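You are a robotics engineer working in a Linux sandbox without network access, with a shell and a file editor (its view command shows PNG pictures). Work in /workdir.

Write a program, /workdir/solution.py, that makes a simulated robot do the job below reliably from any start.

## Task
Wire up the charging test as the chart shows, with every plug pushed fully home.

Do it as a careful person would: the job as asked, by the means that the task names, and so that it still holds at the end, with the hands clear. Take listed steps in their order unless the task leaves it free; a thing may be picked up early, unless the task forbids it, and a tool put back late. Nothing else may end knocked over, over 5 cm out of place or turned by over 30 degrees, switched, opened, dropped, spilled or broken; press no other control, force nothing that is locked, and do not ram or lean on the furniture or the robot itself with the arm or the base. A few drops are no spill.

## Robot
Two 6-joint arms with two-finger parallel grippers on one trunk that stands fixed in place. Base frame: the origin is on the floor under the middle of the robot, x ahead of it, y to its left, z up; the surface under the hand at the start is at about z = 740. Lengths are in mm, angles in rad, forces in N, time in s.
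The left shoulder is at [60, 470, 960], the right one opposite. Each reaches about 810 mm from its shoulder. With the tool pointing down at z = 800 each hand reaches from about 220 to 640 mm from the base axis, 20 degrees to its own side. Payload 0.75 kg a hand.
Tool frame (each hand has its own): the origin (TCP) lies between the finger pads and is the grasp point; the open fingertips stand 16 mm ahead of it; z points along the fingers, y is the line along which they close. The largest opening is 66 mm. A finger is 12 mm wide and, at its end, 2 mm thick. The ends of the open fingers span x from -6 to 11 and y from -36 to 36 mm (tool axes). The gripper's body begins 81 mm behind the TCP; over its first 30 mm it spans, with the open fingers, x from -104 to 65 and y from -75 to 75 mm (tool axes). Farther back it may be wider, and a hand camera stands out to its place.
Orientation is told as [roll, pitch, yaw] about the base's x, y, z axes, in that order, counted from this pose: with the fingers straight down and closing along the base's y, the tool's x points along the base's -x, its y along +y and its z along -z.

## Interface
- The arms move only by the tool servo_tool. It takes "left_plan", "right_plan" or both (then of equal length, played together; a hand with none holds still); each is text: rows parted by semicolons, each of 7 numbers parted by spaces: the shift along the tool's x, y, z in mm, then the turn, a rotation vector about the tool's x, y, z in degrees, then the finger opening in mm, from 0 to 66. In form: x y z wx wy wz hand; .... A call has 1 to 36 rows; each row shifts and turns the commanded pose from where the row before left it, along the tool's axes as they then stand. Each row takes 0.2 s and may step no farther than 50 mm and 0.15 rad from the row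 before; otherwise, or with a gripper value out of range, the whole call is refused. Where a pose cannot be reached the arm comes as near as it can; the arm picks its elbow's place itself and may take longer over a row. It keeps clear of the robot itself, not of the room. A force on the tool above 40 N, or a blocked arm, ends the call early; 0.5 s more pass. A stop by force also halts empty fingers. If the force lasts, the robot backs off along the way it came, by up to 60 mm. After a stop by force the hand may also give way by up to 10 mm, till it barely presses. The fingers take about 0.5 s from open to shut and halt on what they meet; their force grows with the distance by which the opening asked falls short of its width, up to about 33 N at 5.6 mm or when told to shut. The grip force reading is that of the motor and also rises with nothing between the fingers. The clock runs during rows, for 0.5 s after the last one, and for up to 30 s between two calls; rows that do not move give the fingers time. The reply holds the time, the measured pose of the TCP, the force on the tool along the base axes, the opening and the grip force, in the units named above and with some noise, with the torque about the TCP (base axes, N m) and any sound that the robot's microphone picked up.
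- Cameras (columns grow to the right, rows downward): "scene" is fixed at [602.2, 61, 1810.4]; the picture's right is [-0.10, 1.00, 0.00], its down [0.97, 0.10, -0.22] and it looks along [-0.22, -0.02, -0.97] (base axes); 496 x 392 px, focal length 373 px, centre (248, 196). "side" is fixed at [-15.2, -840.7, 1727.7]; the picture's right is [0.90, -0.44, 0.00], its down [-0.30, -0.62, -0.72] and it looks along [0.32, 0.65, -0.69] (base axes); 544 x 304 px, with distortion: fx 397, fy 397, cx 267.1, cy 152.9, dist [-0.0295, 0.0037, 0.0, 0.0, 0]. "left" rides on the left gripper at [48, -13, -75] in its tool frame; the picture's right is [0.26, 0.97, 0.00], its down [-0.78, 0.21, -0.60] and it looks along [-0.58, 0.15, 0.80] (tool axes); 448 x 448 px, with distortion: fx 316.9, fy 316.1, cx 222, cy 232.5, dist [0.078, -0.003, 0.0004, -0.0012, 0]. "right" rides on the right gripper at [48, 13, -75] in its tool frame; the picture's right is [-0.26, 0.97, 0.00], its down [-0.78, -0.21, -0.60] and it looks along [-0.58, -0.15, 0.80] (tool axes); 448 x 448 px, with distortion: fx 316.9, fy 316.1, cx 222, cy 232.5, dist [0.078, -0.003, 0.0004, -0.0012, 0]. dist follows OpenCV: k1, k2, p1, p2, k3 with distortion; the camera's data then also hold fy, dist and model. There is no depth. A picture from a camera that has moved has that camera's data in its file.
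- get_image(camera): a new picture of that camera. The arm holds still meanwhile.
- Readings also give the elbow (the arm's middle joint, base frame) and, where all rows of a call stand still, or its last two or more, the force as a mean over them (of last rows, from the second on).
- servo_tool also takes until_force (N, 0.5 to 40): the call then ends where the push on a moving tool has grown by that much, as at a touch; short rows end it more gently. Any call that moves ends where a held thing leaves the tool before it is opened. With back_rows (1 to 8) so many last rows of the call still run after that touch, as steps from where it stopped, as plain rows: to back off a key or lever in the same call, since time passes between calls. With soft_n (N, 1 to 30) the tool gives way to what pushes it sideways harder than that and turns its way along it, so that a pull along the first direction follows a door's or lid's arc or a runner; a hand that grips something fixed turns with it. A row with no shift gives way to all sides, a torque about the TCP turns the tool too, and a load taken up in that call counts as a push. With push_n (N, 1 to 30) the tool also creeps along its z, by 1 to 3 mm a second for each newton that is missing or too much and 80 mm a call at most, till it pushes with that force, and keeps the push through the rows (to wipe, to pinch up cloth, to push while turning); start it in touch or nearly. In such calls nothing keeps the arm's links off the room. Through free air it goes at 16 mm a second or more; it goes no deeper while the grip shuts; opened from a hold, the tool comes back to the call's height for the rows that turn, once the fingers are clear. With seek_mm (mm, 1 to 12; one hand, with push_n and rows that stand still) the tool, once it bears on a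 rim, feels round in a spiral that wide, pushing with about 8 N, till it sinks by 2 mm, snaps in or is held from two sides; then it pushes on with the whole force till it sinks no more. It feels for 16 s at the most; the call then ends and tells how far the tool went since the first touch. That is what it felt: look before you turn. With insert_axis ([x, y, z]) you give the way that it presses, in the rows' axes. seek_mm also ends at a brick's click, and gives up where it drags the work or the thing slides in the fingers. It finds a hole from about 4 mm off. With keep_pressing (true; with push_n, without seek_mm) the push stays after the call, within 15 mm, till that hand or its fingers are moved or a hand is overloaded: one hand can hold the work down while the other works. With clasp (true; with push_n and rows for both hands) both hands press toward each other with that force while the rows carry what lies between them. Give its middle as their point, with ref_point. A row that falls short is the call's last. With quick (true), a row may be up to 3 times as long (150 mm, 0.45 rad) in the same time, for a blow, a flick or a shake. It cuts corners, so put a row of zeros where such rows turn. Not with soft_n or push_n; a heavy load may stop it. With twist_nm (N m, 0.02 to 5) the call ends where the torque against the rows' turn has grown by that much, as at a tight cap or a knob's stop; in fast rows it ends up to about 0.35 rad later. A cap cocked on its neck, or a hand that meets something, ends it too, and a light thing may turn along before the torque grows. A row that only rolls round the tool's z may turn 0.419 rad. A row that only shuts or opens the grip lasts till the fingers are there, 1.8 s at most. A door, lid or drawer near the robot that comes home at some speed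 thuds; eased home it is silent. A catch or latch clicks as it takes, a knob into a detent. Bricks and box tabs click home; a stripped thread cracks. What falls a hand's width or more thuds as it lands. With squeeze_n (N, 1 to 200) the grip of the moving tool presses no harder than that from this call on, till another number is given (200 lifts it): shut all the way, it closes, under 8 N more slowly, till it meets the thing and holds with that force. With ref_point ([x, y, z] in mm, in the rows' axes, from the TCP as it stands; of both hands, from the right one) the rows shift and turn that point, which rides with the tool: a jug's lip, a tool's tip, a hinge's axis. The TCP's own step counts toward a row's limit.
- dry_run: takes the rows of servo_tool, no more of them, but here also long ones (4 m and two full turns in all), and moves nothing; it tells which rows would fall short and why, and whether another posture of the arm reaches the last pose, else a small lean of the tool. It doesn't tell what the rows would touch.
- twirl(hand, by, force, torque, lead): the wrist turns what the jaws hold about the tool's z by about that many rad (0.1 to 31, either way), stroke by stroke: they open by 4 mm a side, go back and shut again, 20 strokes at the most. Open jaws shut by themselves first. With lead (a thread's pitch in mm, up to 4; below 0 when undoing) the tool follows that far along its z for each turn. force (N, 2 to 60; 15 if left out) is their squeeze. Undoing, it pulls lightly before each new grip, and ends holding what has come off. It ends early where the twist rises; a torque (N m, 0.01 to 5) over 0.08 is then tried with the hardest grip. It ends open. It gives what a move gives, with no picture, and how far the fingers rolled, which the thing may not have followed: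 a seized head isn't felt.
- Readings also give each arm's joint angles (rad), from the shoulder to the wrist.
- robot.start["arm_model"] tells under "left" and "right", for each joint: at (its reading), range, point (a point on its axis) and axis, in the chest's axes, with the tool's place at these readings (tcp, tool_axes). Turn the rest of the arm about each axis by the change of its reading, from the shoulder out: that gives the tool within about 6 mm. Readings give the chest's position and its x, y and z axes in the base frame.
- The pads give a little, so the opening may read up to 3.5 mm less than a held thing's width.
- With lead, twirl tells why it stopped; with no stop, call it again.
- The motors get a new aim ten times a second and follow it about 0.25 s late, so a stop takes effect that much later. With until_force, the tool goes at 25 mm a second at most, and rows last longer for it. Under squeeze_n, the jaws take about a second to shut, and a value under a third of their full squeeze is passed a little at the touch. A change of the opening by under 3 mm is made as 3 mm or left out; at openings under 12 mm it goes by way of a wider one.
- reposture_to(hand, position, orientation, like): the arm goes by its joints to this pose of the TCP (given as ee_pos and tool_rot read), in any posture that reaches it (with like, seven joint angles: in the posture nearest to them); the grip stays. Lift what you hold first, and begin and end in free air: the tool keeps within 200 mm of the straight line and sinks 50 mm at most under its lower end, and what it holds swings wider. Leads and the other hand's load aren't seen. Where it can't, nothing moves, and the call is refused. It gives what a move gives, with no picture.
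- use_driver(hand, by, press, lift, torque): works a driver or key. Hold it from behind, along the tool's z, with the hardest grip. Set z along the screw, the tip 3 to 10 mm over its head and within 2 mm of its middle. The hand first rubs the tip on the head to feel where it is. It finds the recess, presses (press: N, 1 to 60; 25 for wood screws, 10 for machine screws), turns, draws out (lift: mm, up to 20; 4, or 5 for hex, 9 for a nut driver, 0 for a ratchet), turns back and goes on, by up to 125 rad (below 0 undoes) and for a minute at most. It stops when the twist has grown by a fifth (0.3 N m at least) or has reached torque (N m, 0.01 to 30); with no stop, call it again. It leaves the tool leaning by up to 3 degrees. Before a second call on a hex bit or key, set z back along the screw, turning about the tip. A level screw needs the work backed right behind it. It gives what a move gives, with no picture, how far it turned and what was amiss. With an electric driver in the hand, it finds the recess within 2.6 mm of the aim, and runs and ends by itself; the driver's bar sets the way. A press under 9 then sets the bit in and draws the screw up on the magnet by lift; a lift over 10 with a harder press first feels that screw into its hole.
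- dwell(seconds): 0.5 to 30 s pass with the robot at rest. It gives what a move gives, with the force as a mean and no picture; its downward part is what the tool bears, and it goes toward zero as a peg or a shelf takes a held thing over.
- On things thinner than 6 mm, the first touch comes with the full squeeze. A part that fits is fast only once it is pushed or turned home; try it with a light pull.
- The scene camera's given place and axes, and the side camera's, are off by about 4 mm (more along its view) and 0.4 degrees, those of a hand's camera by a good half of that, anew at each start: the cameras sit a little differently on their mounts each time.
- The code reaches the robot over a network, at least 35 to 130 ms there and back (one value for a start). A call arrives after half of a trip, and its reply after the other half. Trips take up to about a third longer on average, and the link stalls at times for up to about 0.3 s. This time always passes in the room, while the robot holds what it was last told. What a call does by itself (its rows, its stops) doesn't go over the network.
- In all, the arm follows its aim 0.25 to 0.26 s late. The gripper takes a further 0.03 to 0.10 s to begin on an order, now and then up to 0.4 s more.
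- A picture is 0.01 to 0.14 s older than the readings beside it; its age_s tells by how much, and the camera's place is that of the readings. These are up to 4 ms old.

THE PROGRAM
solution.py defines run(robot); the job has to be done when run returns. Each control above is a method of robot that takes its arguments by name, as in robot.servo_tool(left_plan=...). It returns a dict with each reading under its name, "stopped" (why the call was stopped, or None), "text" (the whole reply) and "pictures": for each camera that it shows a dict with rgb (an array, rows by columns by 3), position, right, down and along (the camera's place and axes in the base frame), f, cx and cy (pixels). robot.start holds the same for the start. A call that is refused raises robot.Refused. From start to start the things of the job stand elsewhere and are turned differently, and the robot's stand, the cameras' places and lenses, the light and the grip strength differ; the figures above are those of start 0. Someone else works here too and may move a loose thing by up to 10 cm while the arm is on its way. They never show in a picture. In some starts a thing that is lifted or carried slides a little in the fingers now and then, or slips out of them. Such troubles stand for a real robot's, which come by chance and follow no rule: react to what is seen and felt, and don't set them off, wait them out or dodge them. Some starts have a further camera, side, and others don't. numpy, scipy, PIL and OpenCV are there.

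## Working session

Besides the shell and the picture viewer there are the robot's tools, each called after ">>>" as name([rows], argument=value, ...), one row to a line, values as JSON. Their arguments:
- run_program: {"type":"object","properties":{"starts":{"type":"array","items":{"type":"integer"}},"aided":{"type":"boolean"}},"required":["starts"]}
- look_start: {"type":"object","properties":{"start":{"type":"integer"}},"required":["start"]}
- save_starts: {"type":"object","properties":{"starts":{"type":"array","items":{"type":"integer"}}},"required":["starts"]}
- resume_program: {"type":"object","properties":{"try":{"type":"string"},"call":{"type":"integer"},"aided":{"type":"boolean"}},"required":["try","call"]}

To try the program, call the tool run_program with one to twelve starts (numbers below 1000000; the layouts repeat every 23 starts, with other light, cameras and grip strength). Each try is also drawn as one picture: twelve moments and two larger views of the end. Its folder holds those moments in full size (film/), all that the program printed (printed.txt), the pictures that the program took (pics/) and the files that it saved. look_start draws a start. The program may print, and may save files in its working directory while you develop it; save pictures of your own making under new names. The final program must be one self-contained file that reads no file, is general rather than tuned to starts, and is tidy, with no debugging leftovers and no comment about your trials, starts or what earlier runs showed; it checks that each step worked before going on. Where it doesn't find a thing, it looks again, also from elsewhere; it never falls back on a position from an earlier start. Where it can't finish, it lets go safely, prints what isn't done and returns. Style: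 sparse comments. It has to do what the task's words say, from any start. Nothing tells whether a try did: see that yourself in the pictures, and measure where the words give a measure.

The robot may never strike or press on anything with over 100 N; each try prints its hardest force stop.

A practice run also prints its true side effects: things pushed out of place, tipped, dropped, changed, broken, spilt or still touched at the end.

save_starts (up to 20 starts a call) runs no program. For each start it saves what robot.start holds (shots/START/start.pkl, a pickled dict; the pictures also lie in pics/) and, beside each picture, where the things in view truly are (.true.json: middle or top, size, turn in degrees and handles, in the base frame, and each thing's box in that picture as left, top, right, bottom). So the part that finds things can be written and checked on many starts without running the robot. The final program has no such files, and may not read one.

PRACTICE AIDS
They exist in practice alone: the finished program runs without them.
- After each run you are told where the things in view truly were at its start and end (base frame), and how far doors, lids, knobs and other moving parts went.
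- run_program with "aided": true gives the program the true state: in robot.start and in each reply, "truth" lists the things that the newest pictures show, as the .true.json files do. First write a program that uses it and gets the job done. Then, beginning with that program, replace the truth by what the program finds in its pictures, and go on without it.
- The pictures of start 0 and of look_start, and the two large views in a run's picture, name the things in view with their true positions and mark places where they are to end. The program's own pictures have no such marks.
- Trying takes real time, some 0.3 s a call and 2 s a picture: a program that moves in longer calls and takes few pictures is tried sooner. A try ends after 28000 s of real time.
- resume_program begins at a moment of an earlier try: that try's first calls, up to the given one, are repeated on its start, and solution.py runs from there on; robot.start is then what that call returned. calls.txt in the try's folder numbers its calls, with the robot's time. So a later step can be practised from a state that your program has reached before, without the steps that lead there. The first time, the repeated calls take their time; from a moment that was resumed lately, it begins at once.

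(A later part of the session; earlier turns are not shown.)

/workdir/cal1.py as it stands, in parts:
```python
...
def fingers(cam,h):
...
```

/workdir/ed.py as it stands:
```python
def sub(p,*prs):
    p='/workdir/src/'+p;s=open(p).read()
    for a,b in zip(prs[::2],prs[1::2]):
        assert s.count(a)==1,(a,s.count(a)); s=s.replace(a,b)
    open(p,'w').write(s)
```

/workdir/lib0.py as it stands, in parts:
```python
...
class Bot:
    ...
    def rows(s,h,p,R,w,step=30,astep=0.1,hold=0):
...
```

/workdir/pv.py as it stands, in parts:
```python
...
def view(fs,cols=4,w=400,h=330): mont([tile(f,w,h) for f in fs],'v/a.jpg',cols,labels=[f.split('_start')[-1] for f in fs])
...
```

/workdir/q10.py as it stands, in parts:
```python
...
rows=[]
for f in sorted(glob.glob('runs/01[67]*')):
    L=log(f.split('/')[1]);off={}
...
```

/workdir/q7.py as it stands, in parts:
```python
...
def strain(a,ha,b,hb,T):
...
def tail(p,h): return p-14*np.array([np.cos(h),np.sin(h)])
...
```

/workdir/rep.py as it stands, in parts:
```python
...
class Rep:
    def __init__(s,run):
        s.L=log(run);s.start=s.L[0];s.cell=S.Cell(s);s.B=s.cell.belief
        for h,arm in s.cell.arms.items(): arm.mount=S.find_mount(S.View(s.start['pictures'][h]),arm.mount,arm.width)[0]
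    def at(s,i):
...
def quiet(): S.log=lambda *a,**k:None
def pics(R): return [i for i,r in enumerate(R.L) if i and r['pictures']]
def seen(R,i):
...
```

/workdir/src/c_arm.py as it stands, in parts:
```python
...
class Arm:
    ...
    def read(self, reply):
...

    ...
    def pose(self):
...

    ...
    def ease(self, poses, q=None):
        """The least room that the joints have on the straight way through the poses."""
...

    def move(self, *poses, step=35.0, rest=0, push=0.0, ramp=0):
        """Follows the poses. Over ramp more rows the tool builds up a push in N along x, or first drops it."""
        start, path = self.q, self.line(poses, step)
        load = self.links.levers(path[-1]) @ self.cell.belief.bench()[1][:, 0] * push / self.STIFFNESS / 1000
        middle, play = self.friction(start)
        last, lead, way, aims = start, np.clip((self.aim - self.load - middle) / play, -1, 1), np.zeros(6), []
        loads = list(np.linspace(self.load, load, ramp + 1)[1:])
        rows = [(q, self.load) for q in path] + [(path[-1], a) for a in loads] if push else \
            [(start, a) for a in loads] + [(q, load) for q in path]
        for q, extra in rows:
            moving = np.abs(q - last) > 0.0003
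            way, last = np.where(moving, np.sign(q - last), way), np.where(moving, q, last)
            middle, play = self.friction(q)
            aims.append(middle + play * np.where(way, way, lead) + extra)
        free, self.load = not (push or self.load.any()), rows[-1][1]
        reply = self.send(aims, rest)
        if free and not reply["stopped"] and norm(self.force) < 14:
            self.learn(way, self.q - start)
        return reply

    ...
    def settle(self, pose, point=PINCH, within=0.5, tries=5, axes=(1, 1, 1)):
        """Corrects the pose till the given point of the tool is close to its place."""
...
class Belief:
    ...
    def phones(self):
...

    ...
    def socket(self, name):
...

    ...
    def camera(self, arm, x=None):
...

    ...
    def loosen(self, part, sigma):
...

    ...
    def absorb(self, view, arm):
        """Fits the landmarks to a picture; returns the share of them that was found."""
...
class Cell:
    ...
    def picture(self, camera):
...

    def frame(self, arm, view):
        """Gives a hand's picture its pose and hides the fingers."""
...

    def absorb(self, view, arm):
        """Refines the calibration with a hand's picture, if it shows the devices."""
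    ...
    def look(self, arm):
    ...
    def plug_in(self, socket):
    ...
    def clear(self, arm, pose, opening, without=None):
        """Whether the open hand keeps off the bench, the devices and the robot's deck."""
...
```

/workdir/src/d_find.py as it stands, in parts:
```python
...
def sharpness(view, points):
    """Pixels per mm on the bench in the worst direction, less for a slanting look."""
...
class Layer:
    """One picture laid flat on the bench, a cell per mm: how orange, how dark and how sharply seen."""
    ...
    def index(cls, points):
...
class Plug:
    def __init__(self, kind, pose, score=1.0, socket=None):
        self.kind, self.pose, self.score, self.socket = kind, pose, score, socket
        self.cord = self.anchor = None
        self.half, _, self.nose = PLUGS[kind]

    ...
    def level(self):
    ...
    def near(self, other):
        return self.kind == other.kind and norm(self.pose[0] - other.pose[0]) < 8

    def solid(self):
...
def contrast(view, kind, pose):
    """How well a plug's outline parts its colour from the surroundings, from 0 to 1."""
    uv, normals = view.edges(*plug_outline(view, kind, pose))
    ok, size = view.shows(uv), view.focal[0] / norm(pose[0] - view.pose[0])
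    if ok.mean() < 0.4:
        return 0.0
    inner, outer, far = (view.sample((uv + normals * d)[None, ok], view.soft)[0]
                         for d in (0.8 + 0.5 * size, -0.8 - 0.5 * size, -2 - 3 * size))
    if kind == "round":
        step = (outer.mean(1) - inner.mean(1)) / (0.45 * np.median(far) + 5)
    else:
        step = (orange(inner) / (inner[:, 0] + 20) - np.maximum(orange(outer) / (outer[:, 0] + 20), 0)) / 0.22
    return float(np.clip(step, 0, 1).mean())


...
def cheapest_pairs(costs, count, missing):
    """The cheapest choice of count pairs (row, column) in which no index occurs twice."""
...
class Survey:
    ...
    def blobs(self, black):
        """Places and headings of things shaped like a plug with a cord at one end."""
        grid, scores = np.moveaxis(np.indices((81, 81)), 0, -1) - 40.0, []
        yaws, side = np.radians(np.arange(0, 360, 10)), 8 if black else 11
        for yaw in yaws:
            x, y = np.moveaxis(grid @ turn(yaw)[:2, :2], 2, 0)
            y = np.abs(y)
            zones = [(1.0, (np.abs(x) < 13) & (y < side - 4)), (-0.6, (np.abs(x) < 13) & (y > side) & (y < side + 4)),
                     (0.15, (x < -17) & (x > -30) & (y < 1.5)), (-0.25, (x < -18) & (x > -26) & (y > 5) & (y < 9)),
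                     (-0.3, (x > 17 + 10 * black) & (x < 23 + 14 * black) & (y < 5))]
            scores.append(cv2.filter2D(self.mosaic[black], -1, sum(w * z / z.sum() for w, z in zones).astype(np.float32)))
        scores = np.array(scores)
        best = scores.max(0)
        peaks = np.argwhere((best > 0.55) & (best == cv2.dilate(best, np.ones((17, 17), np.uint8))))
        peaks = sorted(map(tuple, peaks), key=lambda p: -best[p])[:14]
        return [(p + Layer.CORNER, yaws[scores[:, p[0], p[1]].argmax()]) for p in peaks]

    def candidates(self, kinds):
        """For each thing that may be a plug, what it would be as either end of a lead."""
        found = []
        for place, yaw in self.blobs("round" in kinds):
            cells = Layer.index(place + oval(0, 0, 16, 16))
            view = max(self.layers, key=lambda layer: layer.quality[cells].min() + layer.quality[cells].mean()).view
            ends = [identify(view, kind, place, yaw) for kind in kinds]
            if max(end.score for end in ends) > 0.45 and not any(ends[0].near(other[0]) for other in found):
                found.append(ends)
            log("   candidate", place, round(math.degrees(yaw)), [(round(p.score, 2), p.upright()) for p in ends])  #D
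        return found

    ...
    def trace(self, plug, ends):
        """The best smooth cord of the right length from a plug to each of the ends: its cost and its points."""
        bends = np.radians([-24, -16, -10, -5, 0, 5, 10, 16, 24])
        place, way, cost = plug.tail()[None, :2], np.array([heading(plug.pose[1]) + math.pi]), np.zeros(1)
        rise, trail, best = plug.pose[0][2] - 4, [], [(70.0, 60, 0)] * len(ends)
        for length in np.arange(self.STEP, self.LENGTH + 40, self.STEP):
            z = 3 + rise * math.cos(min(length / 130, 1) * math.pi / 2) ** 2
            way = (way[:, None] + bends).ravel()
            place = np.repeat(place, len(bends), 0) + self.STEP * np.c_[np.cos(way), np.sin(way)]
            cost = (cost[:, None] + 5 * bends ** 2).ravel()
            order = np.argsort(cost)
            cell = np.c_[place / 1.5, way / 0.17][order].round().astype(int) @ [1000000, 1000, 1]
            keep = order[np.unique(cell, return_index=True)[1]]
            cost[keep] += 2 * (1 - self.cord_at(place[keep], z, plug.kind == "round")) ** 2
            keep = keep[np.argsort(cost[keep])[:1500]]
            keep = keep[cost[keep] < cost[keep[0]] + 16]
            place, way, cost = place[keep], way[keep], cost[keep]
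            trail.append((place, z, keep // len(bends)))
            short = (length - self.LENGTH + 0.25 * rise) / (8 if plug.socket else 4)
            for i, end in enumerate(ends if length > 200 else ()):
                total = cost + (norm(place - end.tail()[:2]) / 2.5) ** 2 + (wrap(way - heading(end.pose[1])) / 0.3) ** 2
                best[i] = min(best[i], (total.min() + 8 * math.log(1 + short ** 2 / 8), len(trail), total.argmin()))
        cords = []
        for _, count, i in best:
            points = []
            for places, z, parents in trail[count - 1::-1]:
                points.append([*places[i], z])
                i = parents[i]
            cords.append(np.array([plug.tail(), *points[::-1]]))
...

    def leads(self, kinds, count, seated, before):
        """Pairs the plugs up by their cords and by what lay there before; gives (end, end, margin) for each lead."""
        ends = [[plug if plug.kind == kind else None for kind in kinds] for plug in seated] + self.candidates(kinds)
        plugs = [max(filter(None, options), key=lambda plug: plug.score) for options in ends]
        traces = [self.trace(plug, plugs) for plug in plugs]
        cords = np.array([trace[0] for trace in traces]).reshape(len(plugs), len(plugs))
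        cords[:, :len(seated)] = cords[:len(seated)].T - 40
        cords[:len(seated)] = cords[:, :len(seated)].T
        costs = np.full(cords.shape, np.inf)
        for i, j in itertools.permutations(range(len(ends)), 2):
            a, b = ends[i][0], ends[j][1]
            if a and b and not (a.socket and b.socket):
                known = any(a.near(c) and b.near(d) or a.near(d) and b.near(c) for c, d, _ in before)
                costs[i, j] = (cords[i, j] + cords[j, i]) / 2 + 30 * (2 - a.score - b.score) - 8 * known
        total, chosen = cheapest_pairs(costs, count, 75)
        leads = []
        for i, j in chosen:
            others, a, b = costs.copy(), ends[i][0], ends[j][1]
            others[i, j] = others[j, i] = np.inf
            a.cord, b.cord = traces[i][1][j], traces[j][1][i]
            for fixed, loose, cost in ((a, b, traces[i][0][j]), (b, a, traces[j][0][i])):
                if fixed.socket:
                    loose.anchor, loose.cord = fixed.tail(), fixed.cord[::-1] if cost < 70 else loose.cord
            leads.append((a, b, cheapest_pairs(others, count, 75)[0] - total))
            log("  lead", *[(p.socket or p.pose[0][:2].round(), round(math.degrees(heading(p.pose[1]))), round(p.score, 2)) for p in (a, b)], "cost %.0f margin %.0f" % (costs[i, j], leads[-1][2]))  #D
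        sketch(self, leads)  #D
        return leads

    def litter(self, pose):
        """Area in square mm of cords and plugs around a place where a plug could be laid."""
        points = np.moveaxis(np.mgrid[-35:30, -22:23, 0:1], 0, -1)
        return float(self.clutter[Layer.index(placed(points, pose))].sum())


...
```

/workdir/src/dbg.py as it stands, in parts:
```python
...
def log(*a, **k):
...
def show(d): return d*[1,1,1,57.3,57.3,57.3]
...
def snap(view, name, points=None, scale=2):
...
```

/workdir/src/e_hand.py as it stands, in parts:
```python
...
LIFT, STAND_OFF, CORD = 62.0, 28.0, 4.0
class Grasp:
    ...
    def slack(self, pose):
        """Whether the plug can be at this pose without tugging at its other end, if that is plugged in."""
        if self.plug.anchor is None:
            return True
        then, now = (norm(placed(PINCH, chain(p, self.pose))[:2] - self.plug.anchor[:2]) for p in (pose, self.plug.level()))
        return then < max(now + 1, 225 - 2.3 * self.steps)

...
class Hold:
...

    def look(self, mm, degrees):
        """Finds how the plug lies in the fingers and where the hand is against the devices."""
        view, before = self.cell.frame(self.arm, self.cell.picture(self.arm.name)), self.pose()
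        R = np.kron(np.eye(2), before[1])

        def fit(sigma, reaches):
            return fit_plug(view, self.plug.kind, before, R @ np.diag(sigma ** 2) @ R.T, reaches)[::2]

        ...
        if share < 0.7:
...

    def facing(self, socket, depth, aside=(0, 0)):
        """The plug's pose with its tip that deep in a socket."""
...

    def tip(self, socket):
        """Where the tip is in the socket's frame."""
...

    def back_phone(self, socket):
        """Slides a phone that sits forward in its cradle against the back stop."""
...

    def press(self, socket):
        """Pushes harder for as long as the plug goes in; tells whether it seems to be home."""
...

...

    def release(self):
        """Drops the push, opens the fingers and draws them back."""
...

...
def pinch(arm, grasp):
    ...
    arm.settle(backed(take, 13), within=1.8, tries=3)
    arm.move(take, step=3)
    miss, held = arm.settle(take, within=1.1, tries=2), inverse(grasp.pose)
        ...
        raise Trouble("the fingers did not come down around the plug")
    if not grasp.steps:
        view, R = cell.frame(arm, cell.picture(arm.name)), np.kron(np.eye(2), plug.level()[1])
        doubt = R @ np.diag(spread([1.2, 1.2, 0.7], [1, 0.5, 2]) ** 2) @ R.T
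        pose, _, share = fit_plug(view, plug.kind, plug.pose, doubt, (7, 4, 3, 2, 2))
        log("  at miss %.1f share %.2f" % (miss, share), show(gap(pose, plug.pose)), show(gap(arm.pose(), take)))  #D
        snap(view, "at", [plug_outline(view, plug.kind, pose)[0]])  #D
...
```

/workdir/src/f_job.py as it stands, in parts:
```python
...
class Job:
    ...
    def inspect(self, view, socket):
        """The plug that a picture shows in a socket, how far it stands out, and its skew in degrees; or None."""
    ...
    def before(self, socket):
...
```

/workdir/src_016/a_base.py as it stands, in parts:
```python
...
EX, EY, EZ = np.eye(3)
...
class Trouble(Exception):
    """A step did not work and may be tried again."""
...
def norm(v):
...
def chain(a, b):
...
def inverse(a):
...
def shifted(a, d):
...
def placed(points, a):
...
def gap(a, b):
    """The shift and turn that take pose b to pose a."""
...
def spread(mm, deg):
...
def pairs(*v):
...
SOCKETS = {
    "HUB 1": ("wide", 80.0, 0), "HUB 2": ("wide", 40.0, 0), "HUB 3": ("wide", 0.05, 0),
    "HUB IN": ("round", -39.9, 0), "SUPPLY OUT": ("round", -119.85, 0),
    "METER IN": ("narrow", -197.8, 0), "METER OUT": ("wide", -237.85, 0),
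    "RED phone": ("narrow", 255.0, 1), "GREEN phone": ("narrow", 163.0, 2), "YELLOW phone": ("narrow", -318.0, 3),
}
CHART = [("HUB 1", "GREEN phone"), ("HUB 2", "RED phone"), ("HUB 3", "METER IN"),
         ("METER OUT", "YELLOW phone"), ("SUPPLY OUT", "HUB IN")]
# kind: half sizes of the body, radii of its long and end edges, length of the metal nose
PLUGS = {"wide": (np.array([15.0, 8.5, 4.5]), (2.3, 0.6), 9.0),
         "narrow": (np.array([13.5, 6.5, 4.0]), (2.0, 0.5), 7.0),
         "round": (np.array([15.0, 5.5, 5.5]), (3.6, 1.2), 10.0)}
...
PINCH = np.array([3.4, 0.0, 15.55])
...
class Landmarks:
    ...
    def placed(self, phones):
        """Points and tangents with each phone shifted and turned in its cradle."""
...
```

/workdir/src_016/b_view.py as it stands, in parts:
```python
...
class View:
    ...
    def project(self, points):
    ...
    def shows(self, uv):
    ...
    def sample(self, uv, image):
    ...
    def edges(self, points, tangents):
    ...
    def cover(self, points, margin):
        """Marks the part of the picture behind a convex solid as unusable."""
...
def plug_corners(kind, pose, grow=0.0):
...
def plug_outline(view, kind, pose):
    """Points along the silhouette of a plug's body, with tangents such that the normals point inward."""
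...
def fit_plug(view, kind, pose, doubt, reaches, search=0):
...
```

View /workdir/v/a.jpg

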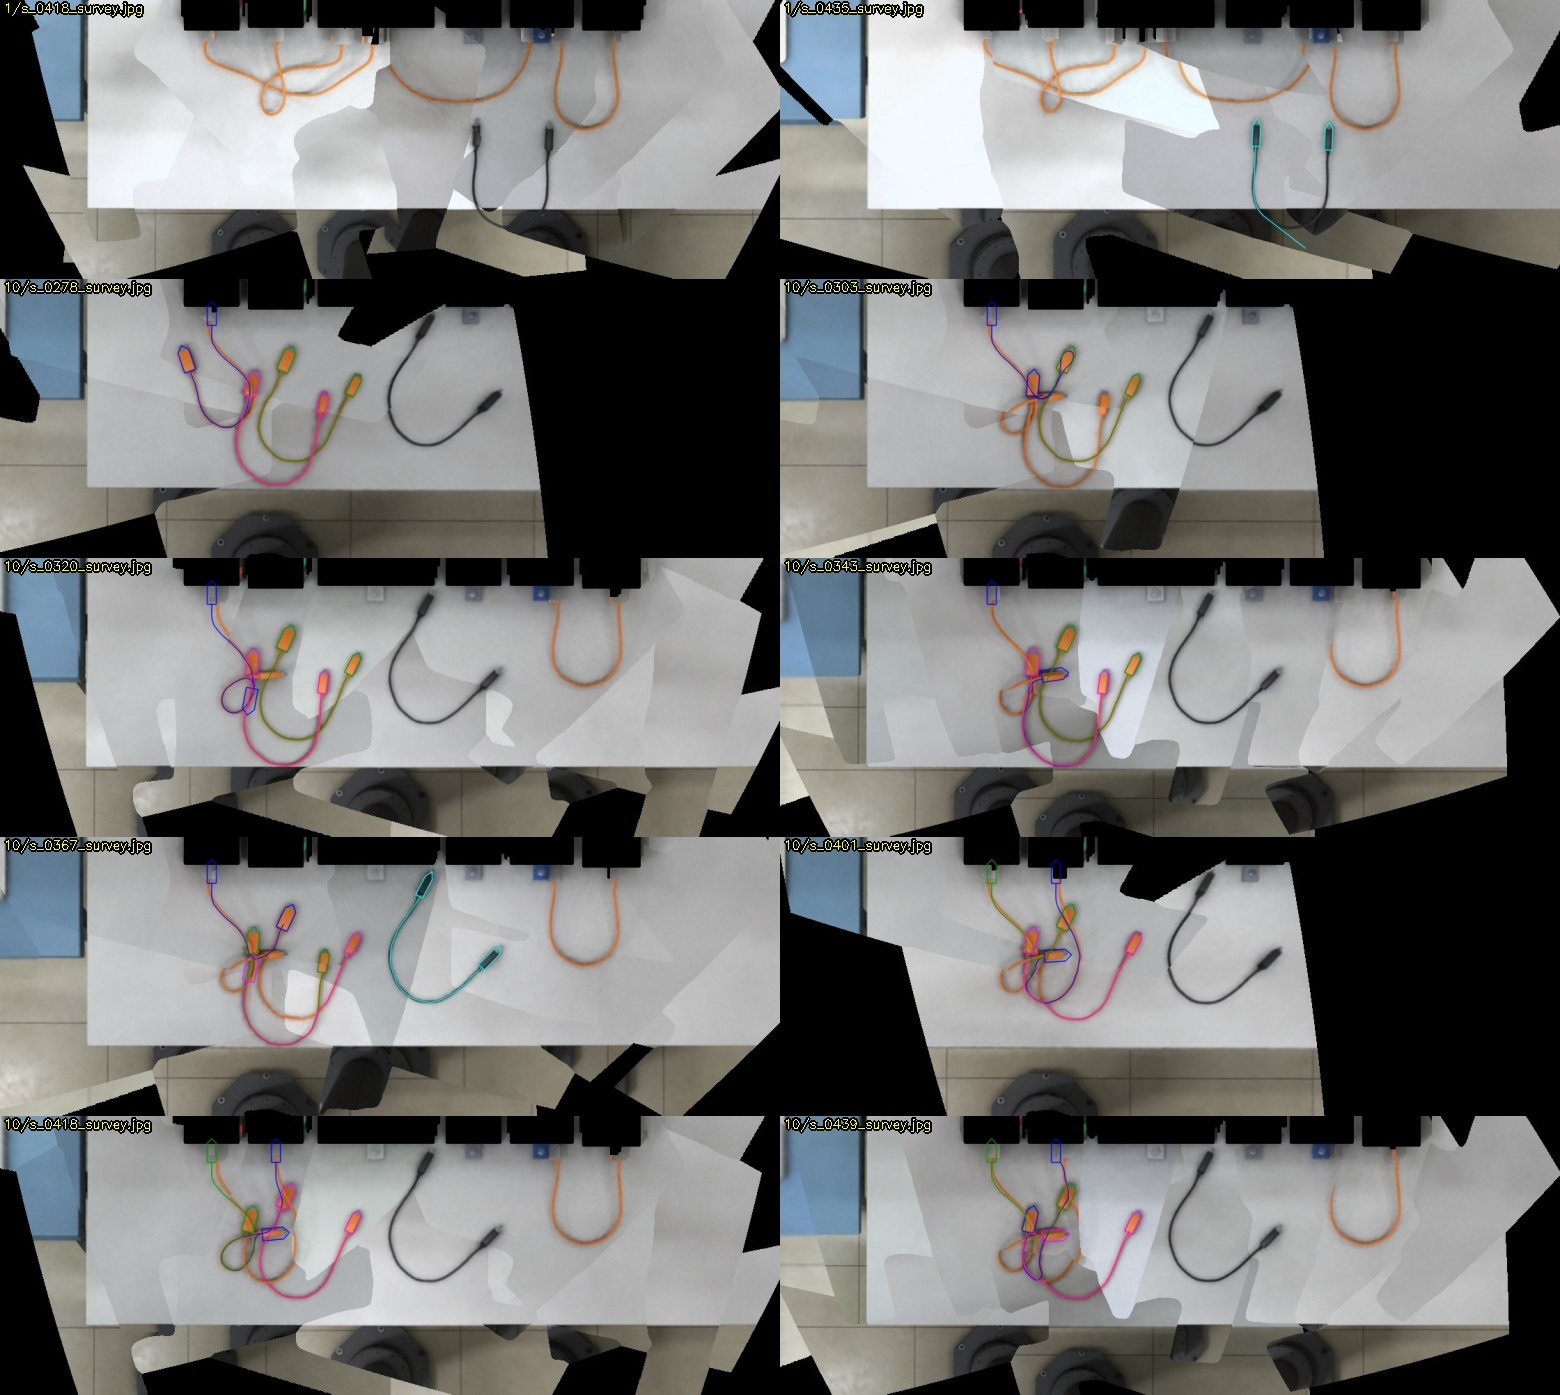

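```bash
cd /workdir && sed -i "s/01\[5-9\]/01[6-9]/" q7.py && python3 q7.py | sort -n | tail -32; python3 - <<'E'
import re
src=open('/workdir/q7.py').read().split("num=r")[0];exec(src)
for h in (0,-0.6,0.6):
  print('narrow heading',h,'wide seated at y=0; rows x, cols y')
  for x in (-60,-100,-140,-180,-220):
    print(x,[ '%3.0f'%strain(np.array([-30.,0]),0,tail(np.array([x,y],float),h),h,np.pi+h)[0] for y in (-200,-160,-120,-80,-40,0,40,80,120,160,200)])
E
```

```text
 18   2 017_start9/ 35 HUB IN None [-15. -40.] [ -73. -241.]   23 -> moved  14 turned  -66 score 0.89
 19   1 016_start7/ 35 HUB 3 None [-15.   0.] [-129.  -74.]    3 -> moved   5 turned  -27 score 0.81
 19   1 017_start1/ 265 stage RED phone [-80. 330.] [-15. 255.]    0 -> moved   4 turned   -1 score 0.99
 20   1 016_start7/ 355 stage YELLOW phone [ -80. -240.] [ -15. -318.]    0 -> moved  69 turned   -4 score 0.68
 20   1 017_start13 568 HUB 3 None [-15.   0.] [-90. -71.]  -10 -> moved   1 turned    5 score 0.96
 21   1 017_start1/ 164 HUB 1 None [-15.  80.] [-155.   43.]  -43 -> moved  20 turned   -7 score 0.99
 22   2 017_start9/ 352 stage None [-100.   30.] [-95.  93.]   -4 -> moved   1 turned    1 score 0.94
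 23   1 016_start0/ 244 METER OUT None [ -15. -238.] [-164. -362.]   22 -> moved  13 turned  -76 score 0.76
 24   1 016_start0/ 392 stage HUB 3 [-160.  -30.] [-15.   0.]    0 -> moved   3 turned  -43 score 0.98
 24   1 017_start10 367 GREEN phone None [-15. 163.] [-114.  197.]   -5 -> moved  36 turned  -81 score 0.61
 24   2 016_start7/ 175 HUB IN None [-15. -40.] [-133. -213.]   30 -> moved  31 turned  -75 score 0.63
 25   1 016_start7/ 555 stage METER OUT [-100. -270.] [ -15. -238.]    0 -> moved   0 turned  -26 score 0.96
 25   2 017_start1/ 91 stage HUB 3 [-120.  -30.] [-15.   0.]    0 -> moved   5 turned   -1 score 0.97
 26   1 016_start7/ 106 GREEN phone None [-15. 163.] [-141.  175.]   10 -> moved  30 turned   24 score 0.73
 27   2 017_start3/ 436 HUB 3 None [-15.   0.] [-146.   -8.]  -70 -> moved 136 turned  146 score 0.75
 28   1 016_start7/ 325 YELLOW phone None [ -15. -318.] [ -82. -192.]  -77 -> moved  24 turned    8 score 0.78
 28   2 017_start13 235 YELLOW phone None [ -15. -318.] [-132. -318.]   29 -> moved  45 turned   -2 score 0.86
 29   2 017_start10 247 RED phone None [-15. 255.] [-77. 290.]   28 -> moved   2 turned   -9 score 0.97
 29   3 017_start9/ 253 YELLOW phone None [ -15. -318.] [-184. -182.]  -25 -> moved  18 turned   90 score 0.80
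 33   2 017_start13 268 stage YELLOW phone [ -80. -300.] [ -15. -318.]    0 -> moved   7 turned  -34 score 0.94
 34   2 016_start0/ 354 HUB 3 None [-15.   0.] [-123.   40.]  -52 -> moved  23 turned   -4 score 0.98
 34   2 016_start7/ 499 METER OUT None [ -15. -238.] [ -41. -245.]   -1 -> moved  92 turned  -33 score 0.95
 35   2 017_start9/ 385 HUB 3 None [-15.   0.] [-98.  22.]   11 -> moved  29 turned   77 score 0.77
 36   2 017_start1/ 61 HUB 3 None [-15.   0.] [-106.   36.]  -33 -> moved  23 turned   10 score 0.94
 39   2 016_start0/ 70 stage HUB 1 [-80. 120.] [-15.  80.]    0 -> moved   1 turned   13 score 0.91
 39   2 017_start10 320 stage RED phone [-160.  150.] [-15. 255.]    0 -> moved  37 turned -116 score 0.49
 39   2 017_start10 343 stage RED phone [-180.  150.] [-15. 255.]    0 -> moved 101 turned  -59 score 0.97
 44   3 016_start0/ 322 stage None [-80.   0.] [-113.   41.]  -79 -> moved  10 turned   27 score 0.98
 49   3 017_start10 278 stage RED phone [-160.  150.] [-15. 255.]    0 -> moved  65 turned   -5 score 0.82
 49   3 017_start3/ 313 HUB 2 None [-15.  40.] [-179.  159.]  -19 -> moved  72 turned  -89 score 0.46
 52   2 016_start0/ 93 stage HUB 1 [-80. 180.] [-15.  80.]    0 -> moved  10 turned   30 score 0.95
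134  34 017_start3/ 416 stage HUB 2 [-160.  180.] [-15.  40.]    0 -> moved 132 turned  -70 score 0.46
narrow heading 0 wide seated at y=0; rows x, cols y
-60 [' 11', ' 11', ' 14', ' 19', ' 26', ' 34', ' 43', ' 52', ' 60', '102', '158']
-100 [' 12', ' 12', ' 14', ' 18', ' 24', ' 31', ' 38', ' 46', ' 55', '121', '133']
-140 [' 17', ' 14', ' 15', ' 18', ' 23', ' 28', ' 35', ' 43', '117', '132', '136']
-180 [' 27', ' 19', ' 18', ' 20', ' 23', ' 28', ' 35', ' 43', '135', '138', '140']
-220 [' 36', ' 32', ' 26', ' 25', ' 28', ' 33', ' 40', ' 51', ' 69', '143', '144']
narrow heading -0.6 wide seated at y=0; rows x, cols y
-60 ['  7', ' 11', ' 17', ' 24', ' 32', ' 40', ' 47', ' 51', ' 56', '133', '142']
-100 ['  7', ' 10', ' 14', ' 20', ' 27', ' 33', ' 38', ' 43', ' 48', '138', '144']
-140 ['  7', '  9', ' 12', ' 17', ' 22', ' 27', ' 32', ' 37', ' 44', '138', '146']
-180 [' 10', '  9', ' 11', ' 14', ' 18', ' 23', ' 28', ' 34', ' 43', ' 60', '151']
-220 [' 20', ' 13', ' 12', ' 14', ' 18', ' 22', ' 28', ' 36', ' 50', ' 63', '156']
narrow heading 0.6 wide seated at y=0; rows x, cols y
-60 [' 21', ' 17', ' 16', ' 19', ' 24', ' 31', ' 40', ' 51', ' 70', ' 94', '130']
-100 [' 26', ' 20', ' 19', ' 21', ' 25', ' 31', ' 39', ' 48', ' 60', '107', '142']
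-140 [' 35', ' 25', ' 23', ' 24', ' 27', ' 32', ' 39', ' 49', ' 84', '118', '103']
-180 [' 48', ' 36', ' 30', ' 29', ' 32', ' 36', ' 43', '109', '127', '127', '129']
-220 [' 64', ' 52', ' 45', ' 41', ' 42', ' 46', ' 54', '133', '131', '131', '133']
```

```bash
cd /workdir && cat > q15.py <<'E'
from rep import *
import glob,itertools
quiet();rows=[]
def feats(view,kind,pose):
    half=S.PLUGS[kind][0]
    P=np.array([[x,y*half[1],0] for x in np.linspace(-half[0]+2,half[0]-3,9) for y in (-.4,0,.4)])
    uv=view.project(S.placed(P,pose));ok=view.shows(uv)
    if ok.sum()<6: return None
    v=view.sample(uv[None,ok],view.soft)[0].mean(1)
    uv,n=view.edges(*S.plug_outline(view,kind,pose));ok=view.shows(uv);size=view.focal[0]/S.norm(pose[0]-view.pose[0])
    far=view.sample((uv-n*(2+3*size))[None,ok],view.soft)[0].mean(1)
    return np.percentile(v,80)/np.percentile(far,70),np.percentile(v,80)/np.percentile(view.soft.mean(2),80),S.contrast(view,kind,pose)
for f in sorted(glob.glob('runs/01[67]*')):
    R=Rep(f[5:]);job=S.Job(R);job.cell=R.cell
    for i in pics(R)[::2]:
        r=R.L[i];h=list(r['pictures'])[0]
        if h not in S.HANDS or r['width'][h]<20: continue
        v=None
        for s in ('HUB IN','SUPPLY OUT'):
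            arm,w=R.at(i) if v is None else (0,v);c=S.plug_corners('round',R.cell.plug_in(s).pose,2)
            if S.sharpness(w,c).min()>0.4 or (w.shows(w.project(R.cell.plug_in(s).pose[0])) and S.norm(w.pose[0]-R.cell.plug_in(s).pose[0])<160):
                v=v or seen(R,i);got=job.inspect(v,s);ft=feats(v,'round',job.fitted)
                nxt=s in R.L[min(i+2,len(R.L)-1)]['seated']
                if ft: rows.append((s in r['seated'],bool(got),*ft,f[5:],i,s))
for st in (0,1):
  for got in (0,1):
    a=[r for r in rows if r[0]==st and r[1]==got];A=np.array([r[2:5] for r in a]);print('seated',st,'sighted',got,len(a),np.percentile(A,[0,5,50,95,100],axis=0).T.round(2).tolist())
for r in rows:
    if r[0]!=r[1]: print(r[0],r[1],np.round(r[2:5],2),*r[5:])
E
time python3 q15.py
```

```text
seated 0 sighted 0 167 [[0.69, 0.75, 0.91, 1.14, 1.18], [0.47, 0.52, 0.77, 0.89, 1.01], [0.07, 0.1, 0.25, 0.47, 0.6]]
seated 0 sighted 1 22 [[0.79, 0.8, 0.89, 0.94, 1.01], [0.41, 0.43, 0.53, 0.67, 0.96], [0.3, 0.31, 0.33, 0.39, 0.6]]
seated 1 sighted 0 1 [[0.92, 0.92, 0.92, 0.92, 0.92], [0.77, 0.77, 0.77, 0.77, 0.77], [0.34, 0.34, 0.34, 0.34, 0.34]]
seated 1 sighted 1 173 [[0.28, 0.32, 0.39, 0.55, 0.58], [0.19, 0.2, 0.27, 0.32, 0.35], [0.56, 0.65, 0.87, 0.96, 1.0]]
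False True [0.85 0.49 0.39] 016_start0 22 SUPPLY OUT
False True [0.79 0.41 0.39] 017_start1 22 SUPPLY OUT
False True [0.87 0.51 0.38] 017_start1 360 SUPPLY OUT
True False [0.92 0.77 0.34] 017_start10 71 HUB IN
False True [1.01 0.96 0.6 ] 017_start10 226 HUB IN
False True [0.85 0.53 0.31] 017_start10 412 SUPPLY OUT
False True [0.87 0.61 0.36] 017_start13 197 SUPPLY OUT
False True [0.91 0.52 0.31] 017_start13 218 SUPPLY OUT
False True [0.94 0.56 0.32] 017_start13 222 SUPPLY OUT
False True [0.9  0.55 0.32] 017_start13 322 SUPPLY OUT
False True [0.94 0.67 0.34] 017_start13 425 HUB IN
False True [0.92 0.55 0.31] 017_start13 429 SUPPLY OUT
False True [0.84 0.49 0.34] 017_start13 523 SUPPLY OUT
False True [0.88 0.52 0.3 ] 017_start13 551 SUPPLY OUT
False True [0.91 0.55 0.32] 017_start13 555 SUPPLY OUT
False True [0.85 0.49 0.36] 017_start13 600 SUPPLY OUT
False True [0.89 0.53 0.32] 017_start13 686 SUPPLY OUT
False True [0.91 0.55 0.32] 017_start13 690 SUPPLY OUT
False True [0.87 0.6  0.37] 017_start13 845 SUPPLY OUT
False True [0.8  0.42 0.37] 017_start3 22 SUPPLY OUT
False True [0.91 0.55 0.35] 017_start3 129 SUPPLY OUT
False True [0.89 0.54 0.33] 017_start3 164 SUPPLY OUT
False True [0.87 0.5  0.32] 017_start9 22 SUPPLY OUT
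real	0m35.191s
user	0m53.110s
sys	0m2.473s
```

```bash
cd /workdir && cp -r src src_017 && python3 - <<'E'
from ed import sub
sub('a_base.py','''CHART = [("HUB 1", "GREEN phone"), ("HUB 2", "RED phone"), ("HUB 3", "METER IN"),
         ("METER OUT", "YELLOW phone"), ("SUPPLY OUT", "HUB IN")]
''','''# the first socket of a link takes the end that is on the left while the lead lies untwisted
CHART = [("HUB 1", "GREEN phone"), ("HUB 2", "RED phone"), ("HUB 3", "METER IN"),
         ("METER OUT", "YELLOW phone"), ("HUB IN", "SUPPLY OUT")]
LINKS = {socket: link for link in CHART for socket in link}
''')
sub('d_find.py','''    if kind == "round":
        step = (outer.mean(1) - inner.mean(1)) / (0.45 * np.median(far) + 5)
''','''    if kind == "round":
        core = view.sample(view.project(placed(np.mgrid[-13:13:3, -2:3:2, 0:1].reshape(3, -1).T, pose))[None], view.soft)[0]
        filled = np.clip(4 - 5 * np.percentile(core.mean(1), 80) / np.percentile(far.mean(1) + 1, 70), 0, 1)
        step = np.minimum((outer.mean(1) - inner.mean(1)) / (0.45 * np.median(far) + 5), filled)
''',
'''        yaws, side = np.radians(np.arange(0, 360, 10)), 8 if black else 11
        for yaw in yaws:
''','''        yaws = np.radians(np.arange(0, 360, 10))
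        for side, yaw in itertools.product((8,) if black else (11, 8), yaws):
''',
'''                     (-0.3, (x > 17 + 10 * black) & (x < 23 + 14 * black) & (y < 5))]
''','''                     (-0.3 - 0.35 * black, (x > 17 + 10 * black) & (x < 23 + 17 * black) & (y < 4))]
''',
'''[:14]
        return [(p + Layer.CORNER, yaws[scores[:, p[0], p[1]].argmax()]) for p in peaks]
''','''[:18]
        return [(p + Layer.CORNER, yaws[scores[:, p[0], p[1]].argmax() % len(yaws)]) for p in peaks]
''',
'''    def candidates(self, kinds):
        """For each thing that may be a plug, what it would be as either end of a lead."""
''','''    def candidates(self, kinds, closer):
        """For each thing that may be a plug, what it would be as either end of a lead; closer looks overrule."""
''',
'''                found.append(ends)
''','''                found.append([next((seen for was, seen in closer if was.near(end)), end) for end in ends])
''',
'''            for i, end in enumerate(ends if length > 200 else ()):
''','''            if length == 30 * self.STEP:
                best = [(min(50 + cost[0], 70), len(trail), 0)] * len(ends)
            for i, end in enumerate(ends if length > 200 else ()):
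''',
'''[], [(70.0, 60, 0)] * len(ends)''','''[], []''',
'''    def leads(self, kinds, count, seated, before):''','''    def leads(self, kinds, count, seated, before, closer):''',
'''self.candidates(kinds)
''','''self.candidates(kinds, closer)
''',
'''        costs = np.full(cords.shape, np.inf)
''','''        costs, olds = np.full(cords.shape, np.inf), []
        for old in before:
            places = [{i for i, plug in enumerate(plugs) if plug.near(end)} for end in old]
            olds += [places] * all(places)
''',
'''            if a and b and not (a.socket and b.socket):
                known = any(a.near(c) and b.near(d) or a.near(d) and b.near(c) for c, d, _ in before)
                costs[i, j] = (cords[i, j] + cords[j, i]) / 2 + 30 * (2 - a.score - b.score) - 8 * known
''','''            if a and b and not (a.socket and b.socket) and norm(a.tail() - b.tail()) < self.LENGTH:
                memory = sum((0, 10, -8)[bool(c & {i, j}) + bool(d & {i, j})] for c, d in olds)
                costs[i, j] = (cords[i, j] + cords[j, i]) / 2 + 30 * (2 - a.score - b.score) + memory
''',
'''            for fixed, loose, cost in ((a, b, traces[i][0][j]), (b, a, traces[j][0][i])):
                if fixed.socket:
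                    loose.anchor, loose.cord = fixed.tail(), fixed.cord[::-1] if cost < 70 else loose.cord
''','''            for fixed, loose in ((a, b), (b, a)):
                if fixed.socket:
                    loose.anchor, loose.cord = fixed.tail(), max(fixed.cord[::-1], loose.cord, key=lambda cord: len(cord) > 60) \\
                        if len(fixed.cord) > 60 else loose.cord
''',
'''        return self.kind == other.kind and norm(self.pose[0] - other.pose[0]) < 8
''','''        alike = (self.kind == "round") == (other.kind == "round")
        return alike and norm(self.pose[0] - other.pose[0]) < 8 and self.pose[1][:, 0] @ other.pose[1][:, 0] > 0.8
''')
sub('d_find.py','''max(fixed.cord[::-1], loose.cord, key=lambda cord: len(cord) > 60) \\
                        if len(fixed.cord) > 60 else loose.cord''','''fixed.cord[::-1] if len(fixed.cord) > 60 else loose.cord''')
E
grep -n "near(" src/*.py
```

```text
src/d_find.py:134:    def near(self, other):
src/d_find.py:222:            if max(end.score for end in ends) > 0.45 and not any(ends[0].near(other[0]) for other in found):
src/d_find.py:223:                found.append([next((seen for was, seen in closer if was.near(end)), end) for end in ends])
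src/d_find.py:278:            places = [{i for i, plug in enumerate(plugs) if plug.near(end)} for end in old]
src/f_job.py:158:        self.leads = found + [old for old in self.leads if not any(old[0].near(new[0]) or old[1].near(new[1]) for new in found)]
```

```bash
cd /workdir && python3 - <<'E'
from ed import sub
sub('d_find.py','''            if max(end.score for end in ends) > 0.45 and not any(ends[0].near(other[0]) for other in found):
                found.append([next((seen for was, seen in closer if was.near(end)), end) for end in ends])
''','''            if max(end.score for end in ends) > 0.45 and all(norm(ends[0].pose[0] - other[0].pose[0]) > 9 for other in found):
                found.append([next((seen for was, seen in closer if was.kind == end.kind and was.near(end)), end) for end in ends])
''','''if length == 30 * self.STEP:''','''if len(trail) == 45:''',
'''    def litter(self, pose):
        """Area in square mm of cords and plugs around a place where a plug could be laid."""
        points = np.moveaxis(np.mgrid[-35:30, -22:23, 0:1], 0, -1)
        return float(self.clutter[Layer.index(placed(points, pose))].sum())
''','''    def litter(self, plug, poses):
        """Area in square mm of other plugs and cords around each place where a plug could be laid."""
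        clutter, points = self.clutter.copy(), np.mgrid[-40:32:2, -22:23:2, 0:1].reshape(3, -1).T
        for line, width in ((plug.cord[:30], 7), (np.array([plug.tail(), 2 * plug.pose[0] - plug.tail()]), 19)):
            cv2.polylines(clutter, [np.array(Layer.index(line), np.int32).T[:, ::-1].copy()], False, 0, width)
        return [4 * clutter[Layer.index(placed(points, pose))].sum() for pose in poses]
''',
'''        self.cord = self.anchor = None
''','''        self.cord = self.mate = self.target = None
''',
'''            for fixed, loose in ((a, b), (b, a)):
                if fixed.socket:
                    loose.anchor, loose.cord = fixed.tail(), fixed.cord[::-1] if len(fixed.cord) > 60 else loose.cord
            leads.append((a, b, cheapest_pairs(others, count, 75)[0] - total))
''','''            a.mate, b.mate = b, a
            for end in (a, b):
                if end.socket and len(end.cord) > 60:
                    end.mate.cord = end.cord[::-1]
            leads.append((a, b, cheapest_pairs(others, count, 75)[0] - total))
''')
sub('d_find.py','self.cord = self.mate = self.target = None','self.cord = self.mate = None')
sub('e_hand.py','''        if self.plug.anchor is None:
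            return True
        then, now = (norm(placed(PINCH, chain(p, self.pose))[:2] - self.plug.anchor[:2]) for p in (pose, self.plug.level()))
''','''        mate = self.plug.mate
        if not (mate and mate.socket):
            return True
        then, now = (norm(placed(PINCH, chain(p, self.pose))[:2] - mate.tail()[:2]) for p in (pose, self.plug.level()))
''')
s=open('src/e_hand.py').read()
a=s.index('    def look(self, mm, degrees):');b=s.index('    def facing(')
s=s[:a]+'''    def look(self, mm=0.0, degrees=()):
        """Finds where the hand is against the devices and, within that play, how the plug lies in the fingers."""
        view, pose = self.cell.frame(self.arm, self.cell.picture(self.arm.name)), self.pose()
        if mm:
            pose = self.refit(view, pose, spread(mm, degrees))
            self.held = chain(inverse(self.arm.pose()), pose)
        view.cover(plug_corners(self.plug.kind, pose), 3)
        self.cell.absorb(view, self.arm)

    def refit(self, view, before, play):
        R = np.kron(np.eye(2), before[1])

        def fit(sigma, reaches):
            return fit_plug(view, self.plug.kind, before, R @ np.diag(sigma ** 2) @ R.T, reaches)[::2]

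        pose, share = fit(play, (6, 4, 3, 2, 2))
        log("   hand %.2f" % share, show(gap(pose, before)), "w", self.arm.width)  #D
        if share < 0.7:
            slid = fit(spread([4, 0.5, 2], [2, 8, 2]), (22, 14, 8, 4, 2, 2))
            log("   wide %.2f" % slid[1], show(gap(slid[0], before)))  #D
            if slid[1] > max(share + 0.2, 0.85 if self.plug.kind == "round" and share > 0.35 else 0.55):
                pose, share = slid
        snap(view, "hand", [plug_outline(view, self.plug.kind, pose)[0]])  #D
        if share < 0.35:
            raise Trouble("the plug cannot be made out in the fingers")
        return pose

'''+s[b:]
a=s.index('    def facing(');b=s.index('    def tip(')
s=s[:a]+'''    def facing(self, socket, depth, aside=np.zeros(3)):
        """The plug's pose with its tip that deep in a socket."""
        return chain(self.cell.belief.socket(socket), (EX * (depth - self.reach) + aside, np.eye(3)))

'''+s[b:]
a=s.index('    def press(');b=s.index('    def release(')
s=s[:a]+'''    def touch(self, socket, aside):
        """Lines the tip up just before the socket and goes on, without a push, till it is held back."""
        tip = placed(EX * self.reach, self.held)
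        self.arm.settle(self.tool(self.facing(socket, -3.5, aside)), tip, 0.7, 3, (0.25, 1, 1))
        log("  lined", self.tip(socket) - aside)  #D
        for depth in (2.0, 5.0, 8.0):
            self.move(self.facing(socket, depth, aside), step=1.2, learn=False)
            log("  touch", depth, self.tip(socket) - aside, self.arm.force)  #D
            if self.tip(socket)[0] - aside[0] < depth - 0.8:
                break

    def press(self, socket, inside=False):
        """Pushes harder for as long as the plug goes in; tells whether it seems to be home."""
        snaps, depths = self.cell.snaps, []
        for force in (10, 15, 19, 23, 27, 31):
            reply = self.move(shifted(self.pose(), EX * 0.8), push=force, ramp=3 if force == 10 else 2)
            depths.append(self.tip(socket)[0])
            log("   press", force, self.tip(socket), self.arm.force)  #D
            if self.cell.snaps > snaps:
                return True
            if reply["stopped"] or force >= 19 and not inside and depths[-1] < depths[0] + 0.06 * force - 0.25:
                break
        return depths[-1] > max(depths[0] + 4, self.plug.nose - 1)

    def insert(self, socket):
        """Sets the tip on the socket and pushes the plug home; after a miss it backs off and aims anew.

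        Pictures tell least about the plug's distance from the camera; the depth at which a miss ends makes up for that.
        """
        beyond, snaps, black = 0.0, self.cell.snaps, self.plug.kind == "round"
        for attempt, aim in enumerate(pairs(0, 0, 0, 0, 0, -1, 0, 1, 1.2, 0, -1.2, 0, 0, -2, 0, 2)):
            if not attempt or black:
                self.move(self.facing(socket, -STAND_OFF), step=25, ramp=2 * self.arm.load.any(), rest=1)
                self.look(0.5, [1, 2, 1])
            self.move(self.facing(socket, -15), self.facing(socket, -7), step=8, ramp=2 * self.arm.load.any())
            self.look(0.3 * (not black), [0.5, 1.5, 0.5])
            tool = self.tool(self.facing(socket, self.plug.nose - 2 + beyond))
            if self.arm.ease([tool]) < 0.02 or not self.cell.clear(self.arm, tool, self.width, socket):
                raise Trouble("the plug sits askew in the fingers")
            sight = placed(EX * self.reach, self.pose()) - self.cell.belief.camera(self.arm)[0]
            aside = np.r_[0, aim] + beyond * EX + np.clip(0.7 * beyond * sight / sight[0], -2.5, 2.5) * [0, 1, 1]
            self.back_phone(socket, aside)
            self.touch(socket, aside)
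            log("  tap aim", aside)  #D
            if self.cell.snaps > snaps or self.press(socket):
                return
            beyond += (np.clip(self.tip(socket)[0] - 1.3, -4, 7) - beyond) / (attempt + 1) ** 0.5
        raise Trouble("the plug does not go in")

'''+s[b:]
a=s.index('    def back_phone(');b=s.index('    def touch(')
s=s[:a]+'''    def back_phone(self, socket, aside):
        """Slides a phone that sits forward in its cradle against the back stop."""
        belief, part = self.cell.belief, SOCKETS[socket][2]
        if part and belief.phones()[part - 1, 0] < -2:
            log("back phone", belief.phones()[part - 1])  #D
            self.move(self.facing(socket, -4, aside))
            self.move(self.facing(socket, 0, aside), step=1.5, push=3, ramp=2)
            belief.x[1 + 3 * part] = 0
            belief.loosen(part, [1.5, 0.5, 0.005])
            self.move(self.facing(socket, 0, aside), step=2.5, push=5, ramp=2)
            log("backed", self.tip(socket))  #D
            self.move(self.facing(socket, -7), step=4, ramp=2)
            self.look()

'''+s[b:]
a=s.index('    arm.move(take, step=3)');b=s.index('    if not grasp.steps:\n        view, R = cell.frame')
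s=s[:a]+'''    arm.move(shifted(take, EZ * 2.5), step=3)
    arm.settle(shifted(take, EZ * 2.5), within=1.4, tries=2, axes=(1, 1, 0.4))
    arm.move(take, step=1.3, learn=False)
    if placed(PINCH, arm.pose())[2] > placed(PINCH, take)[2] + 1.2 and arm.force[2] < 9:
        arm.move(shifted(take, -EZ * 0.7), learn=False)
    miss, held = np.abs(placed(PINCH, chain(inverse(take), arm.pose())) - PINCH), inverse(grasp.pose)
    if norm(miss * [1, 0.8, 1]) > 5:
        raise Trouble("the fingers did not come down around the plug")
'''+s[b:]
s=s.replace('"  at miss %.1f share %.2f" % (miss, share), show(gap(pose, plug.pose)), show(gap(arm.pose(), take)))','"  at miss %.1f share %.2f" % (norm(miss), share), show(gap(pose, plug.pose)), show(gap(arm.pose(), take)), arm.force)')
open('src/e_hand.py','w').write(s)
sub('c_arm.py','push=0.0, ramp=0):','push=0.0, ramp=0, learn=True):','free, self.load = not (push or self.load.any()), rows[-1][1]','free, self.load = learn and not (push or self.load.any()), rows[-1][1]')
E
```

```text
(no output)
```

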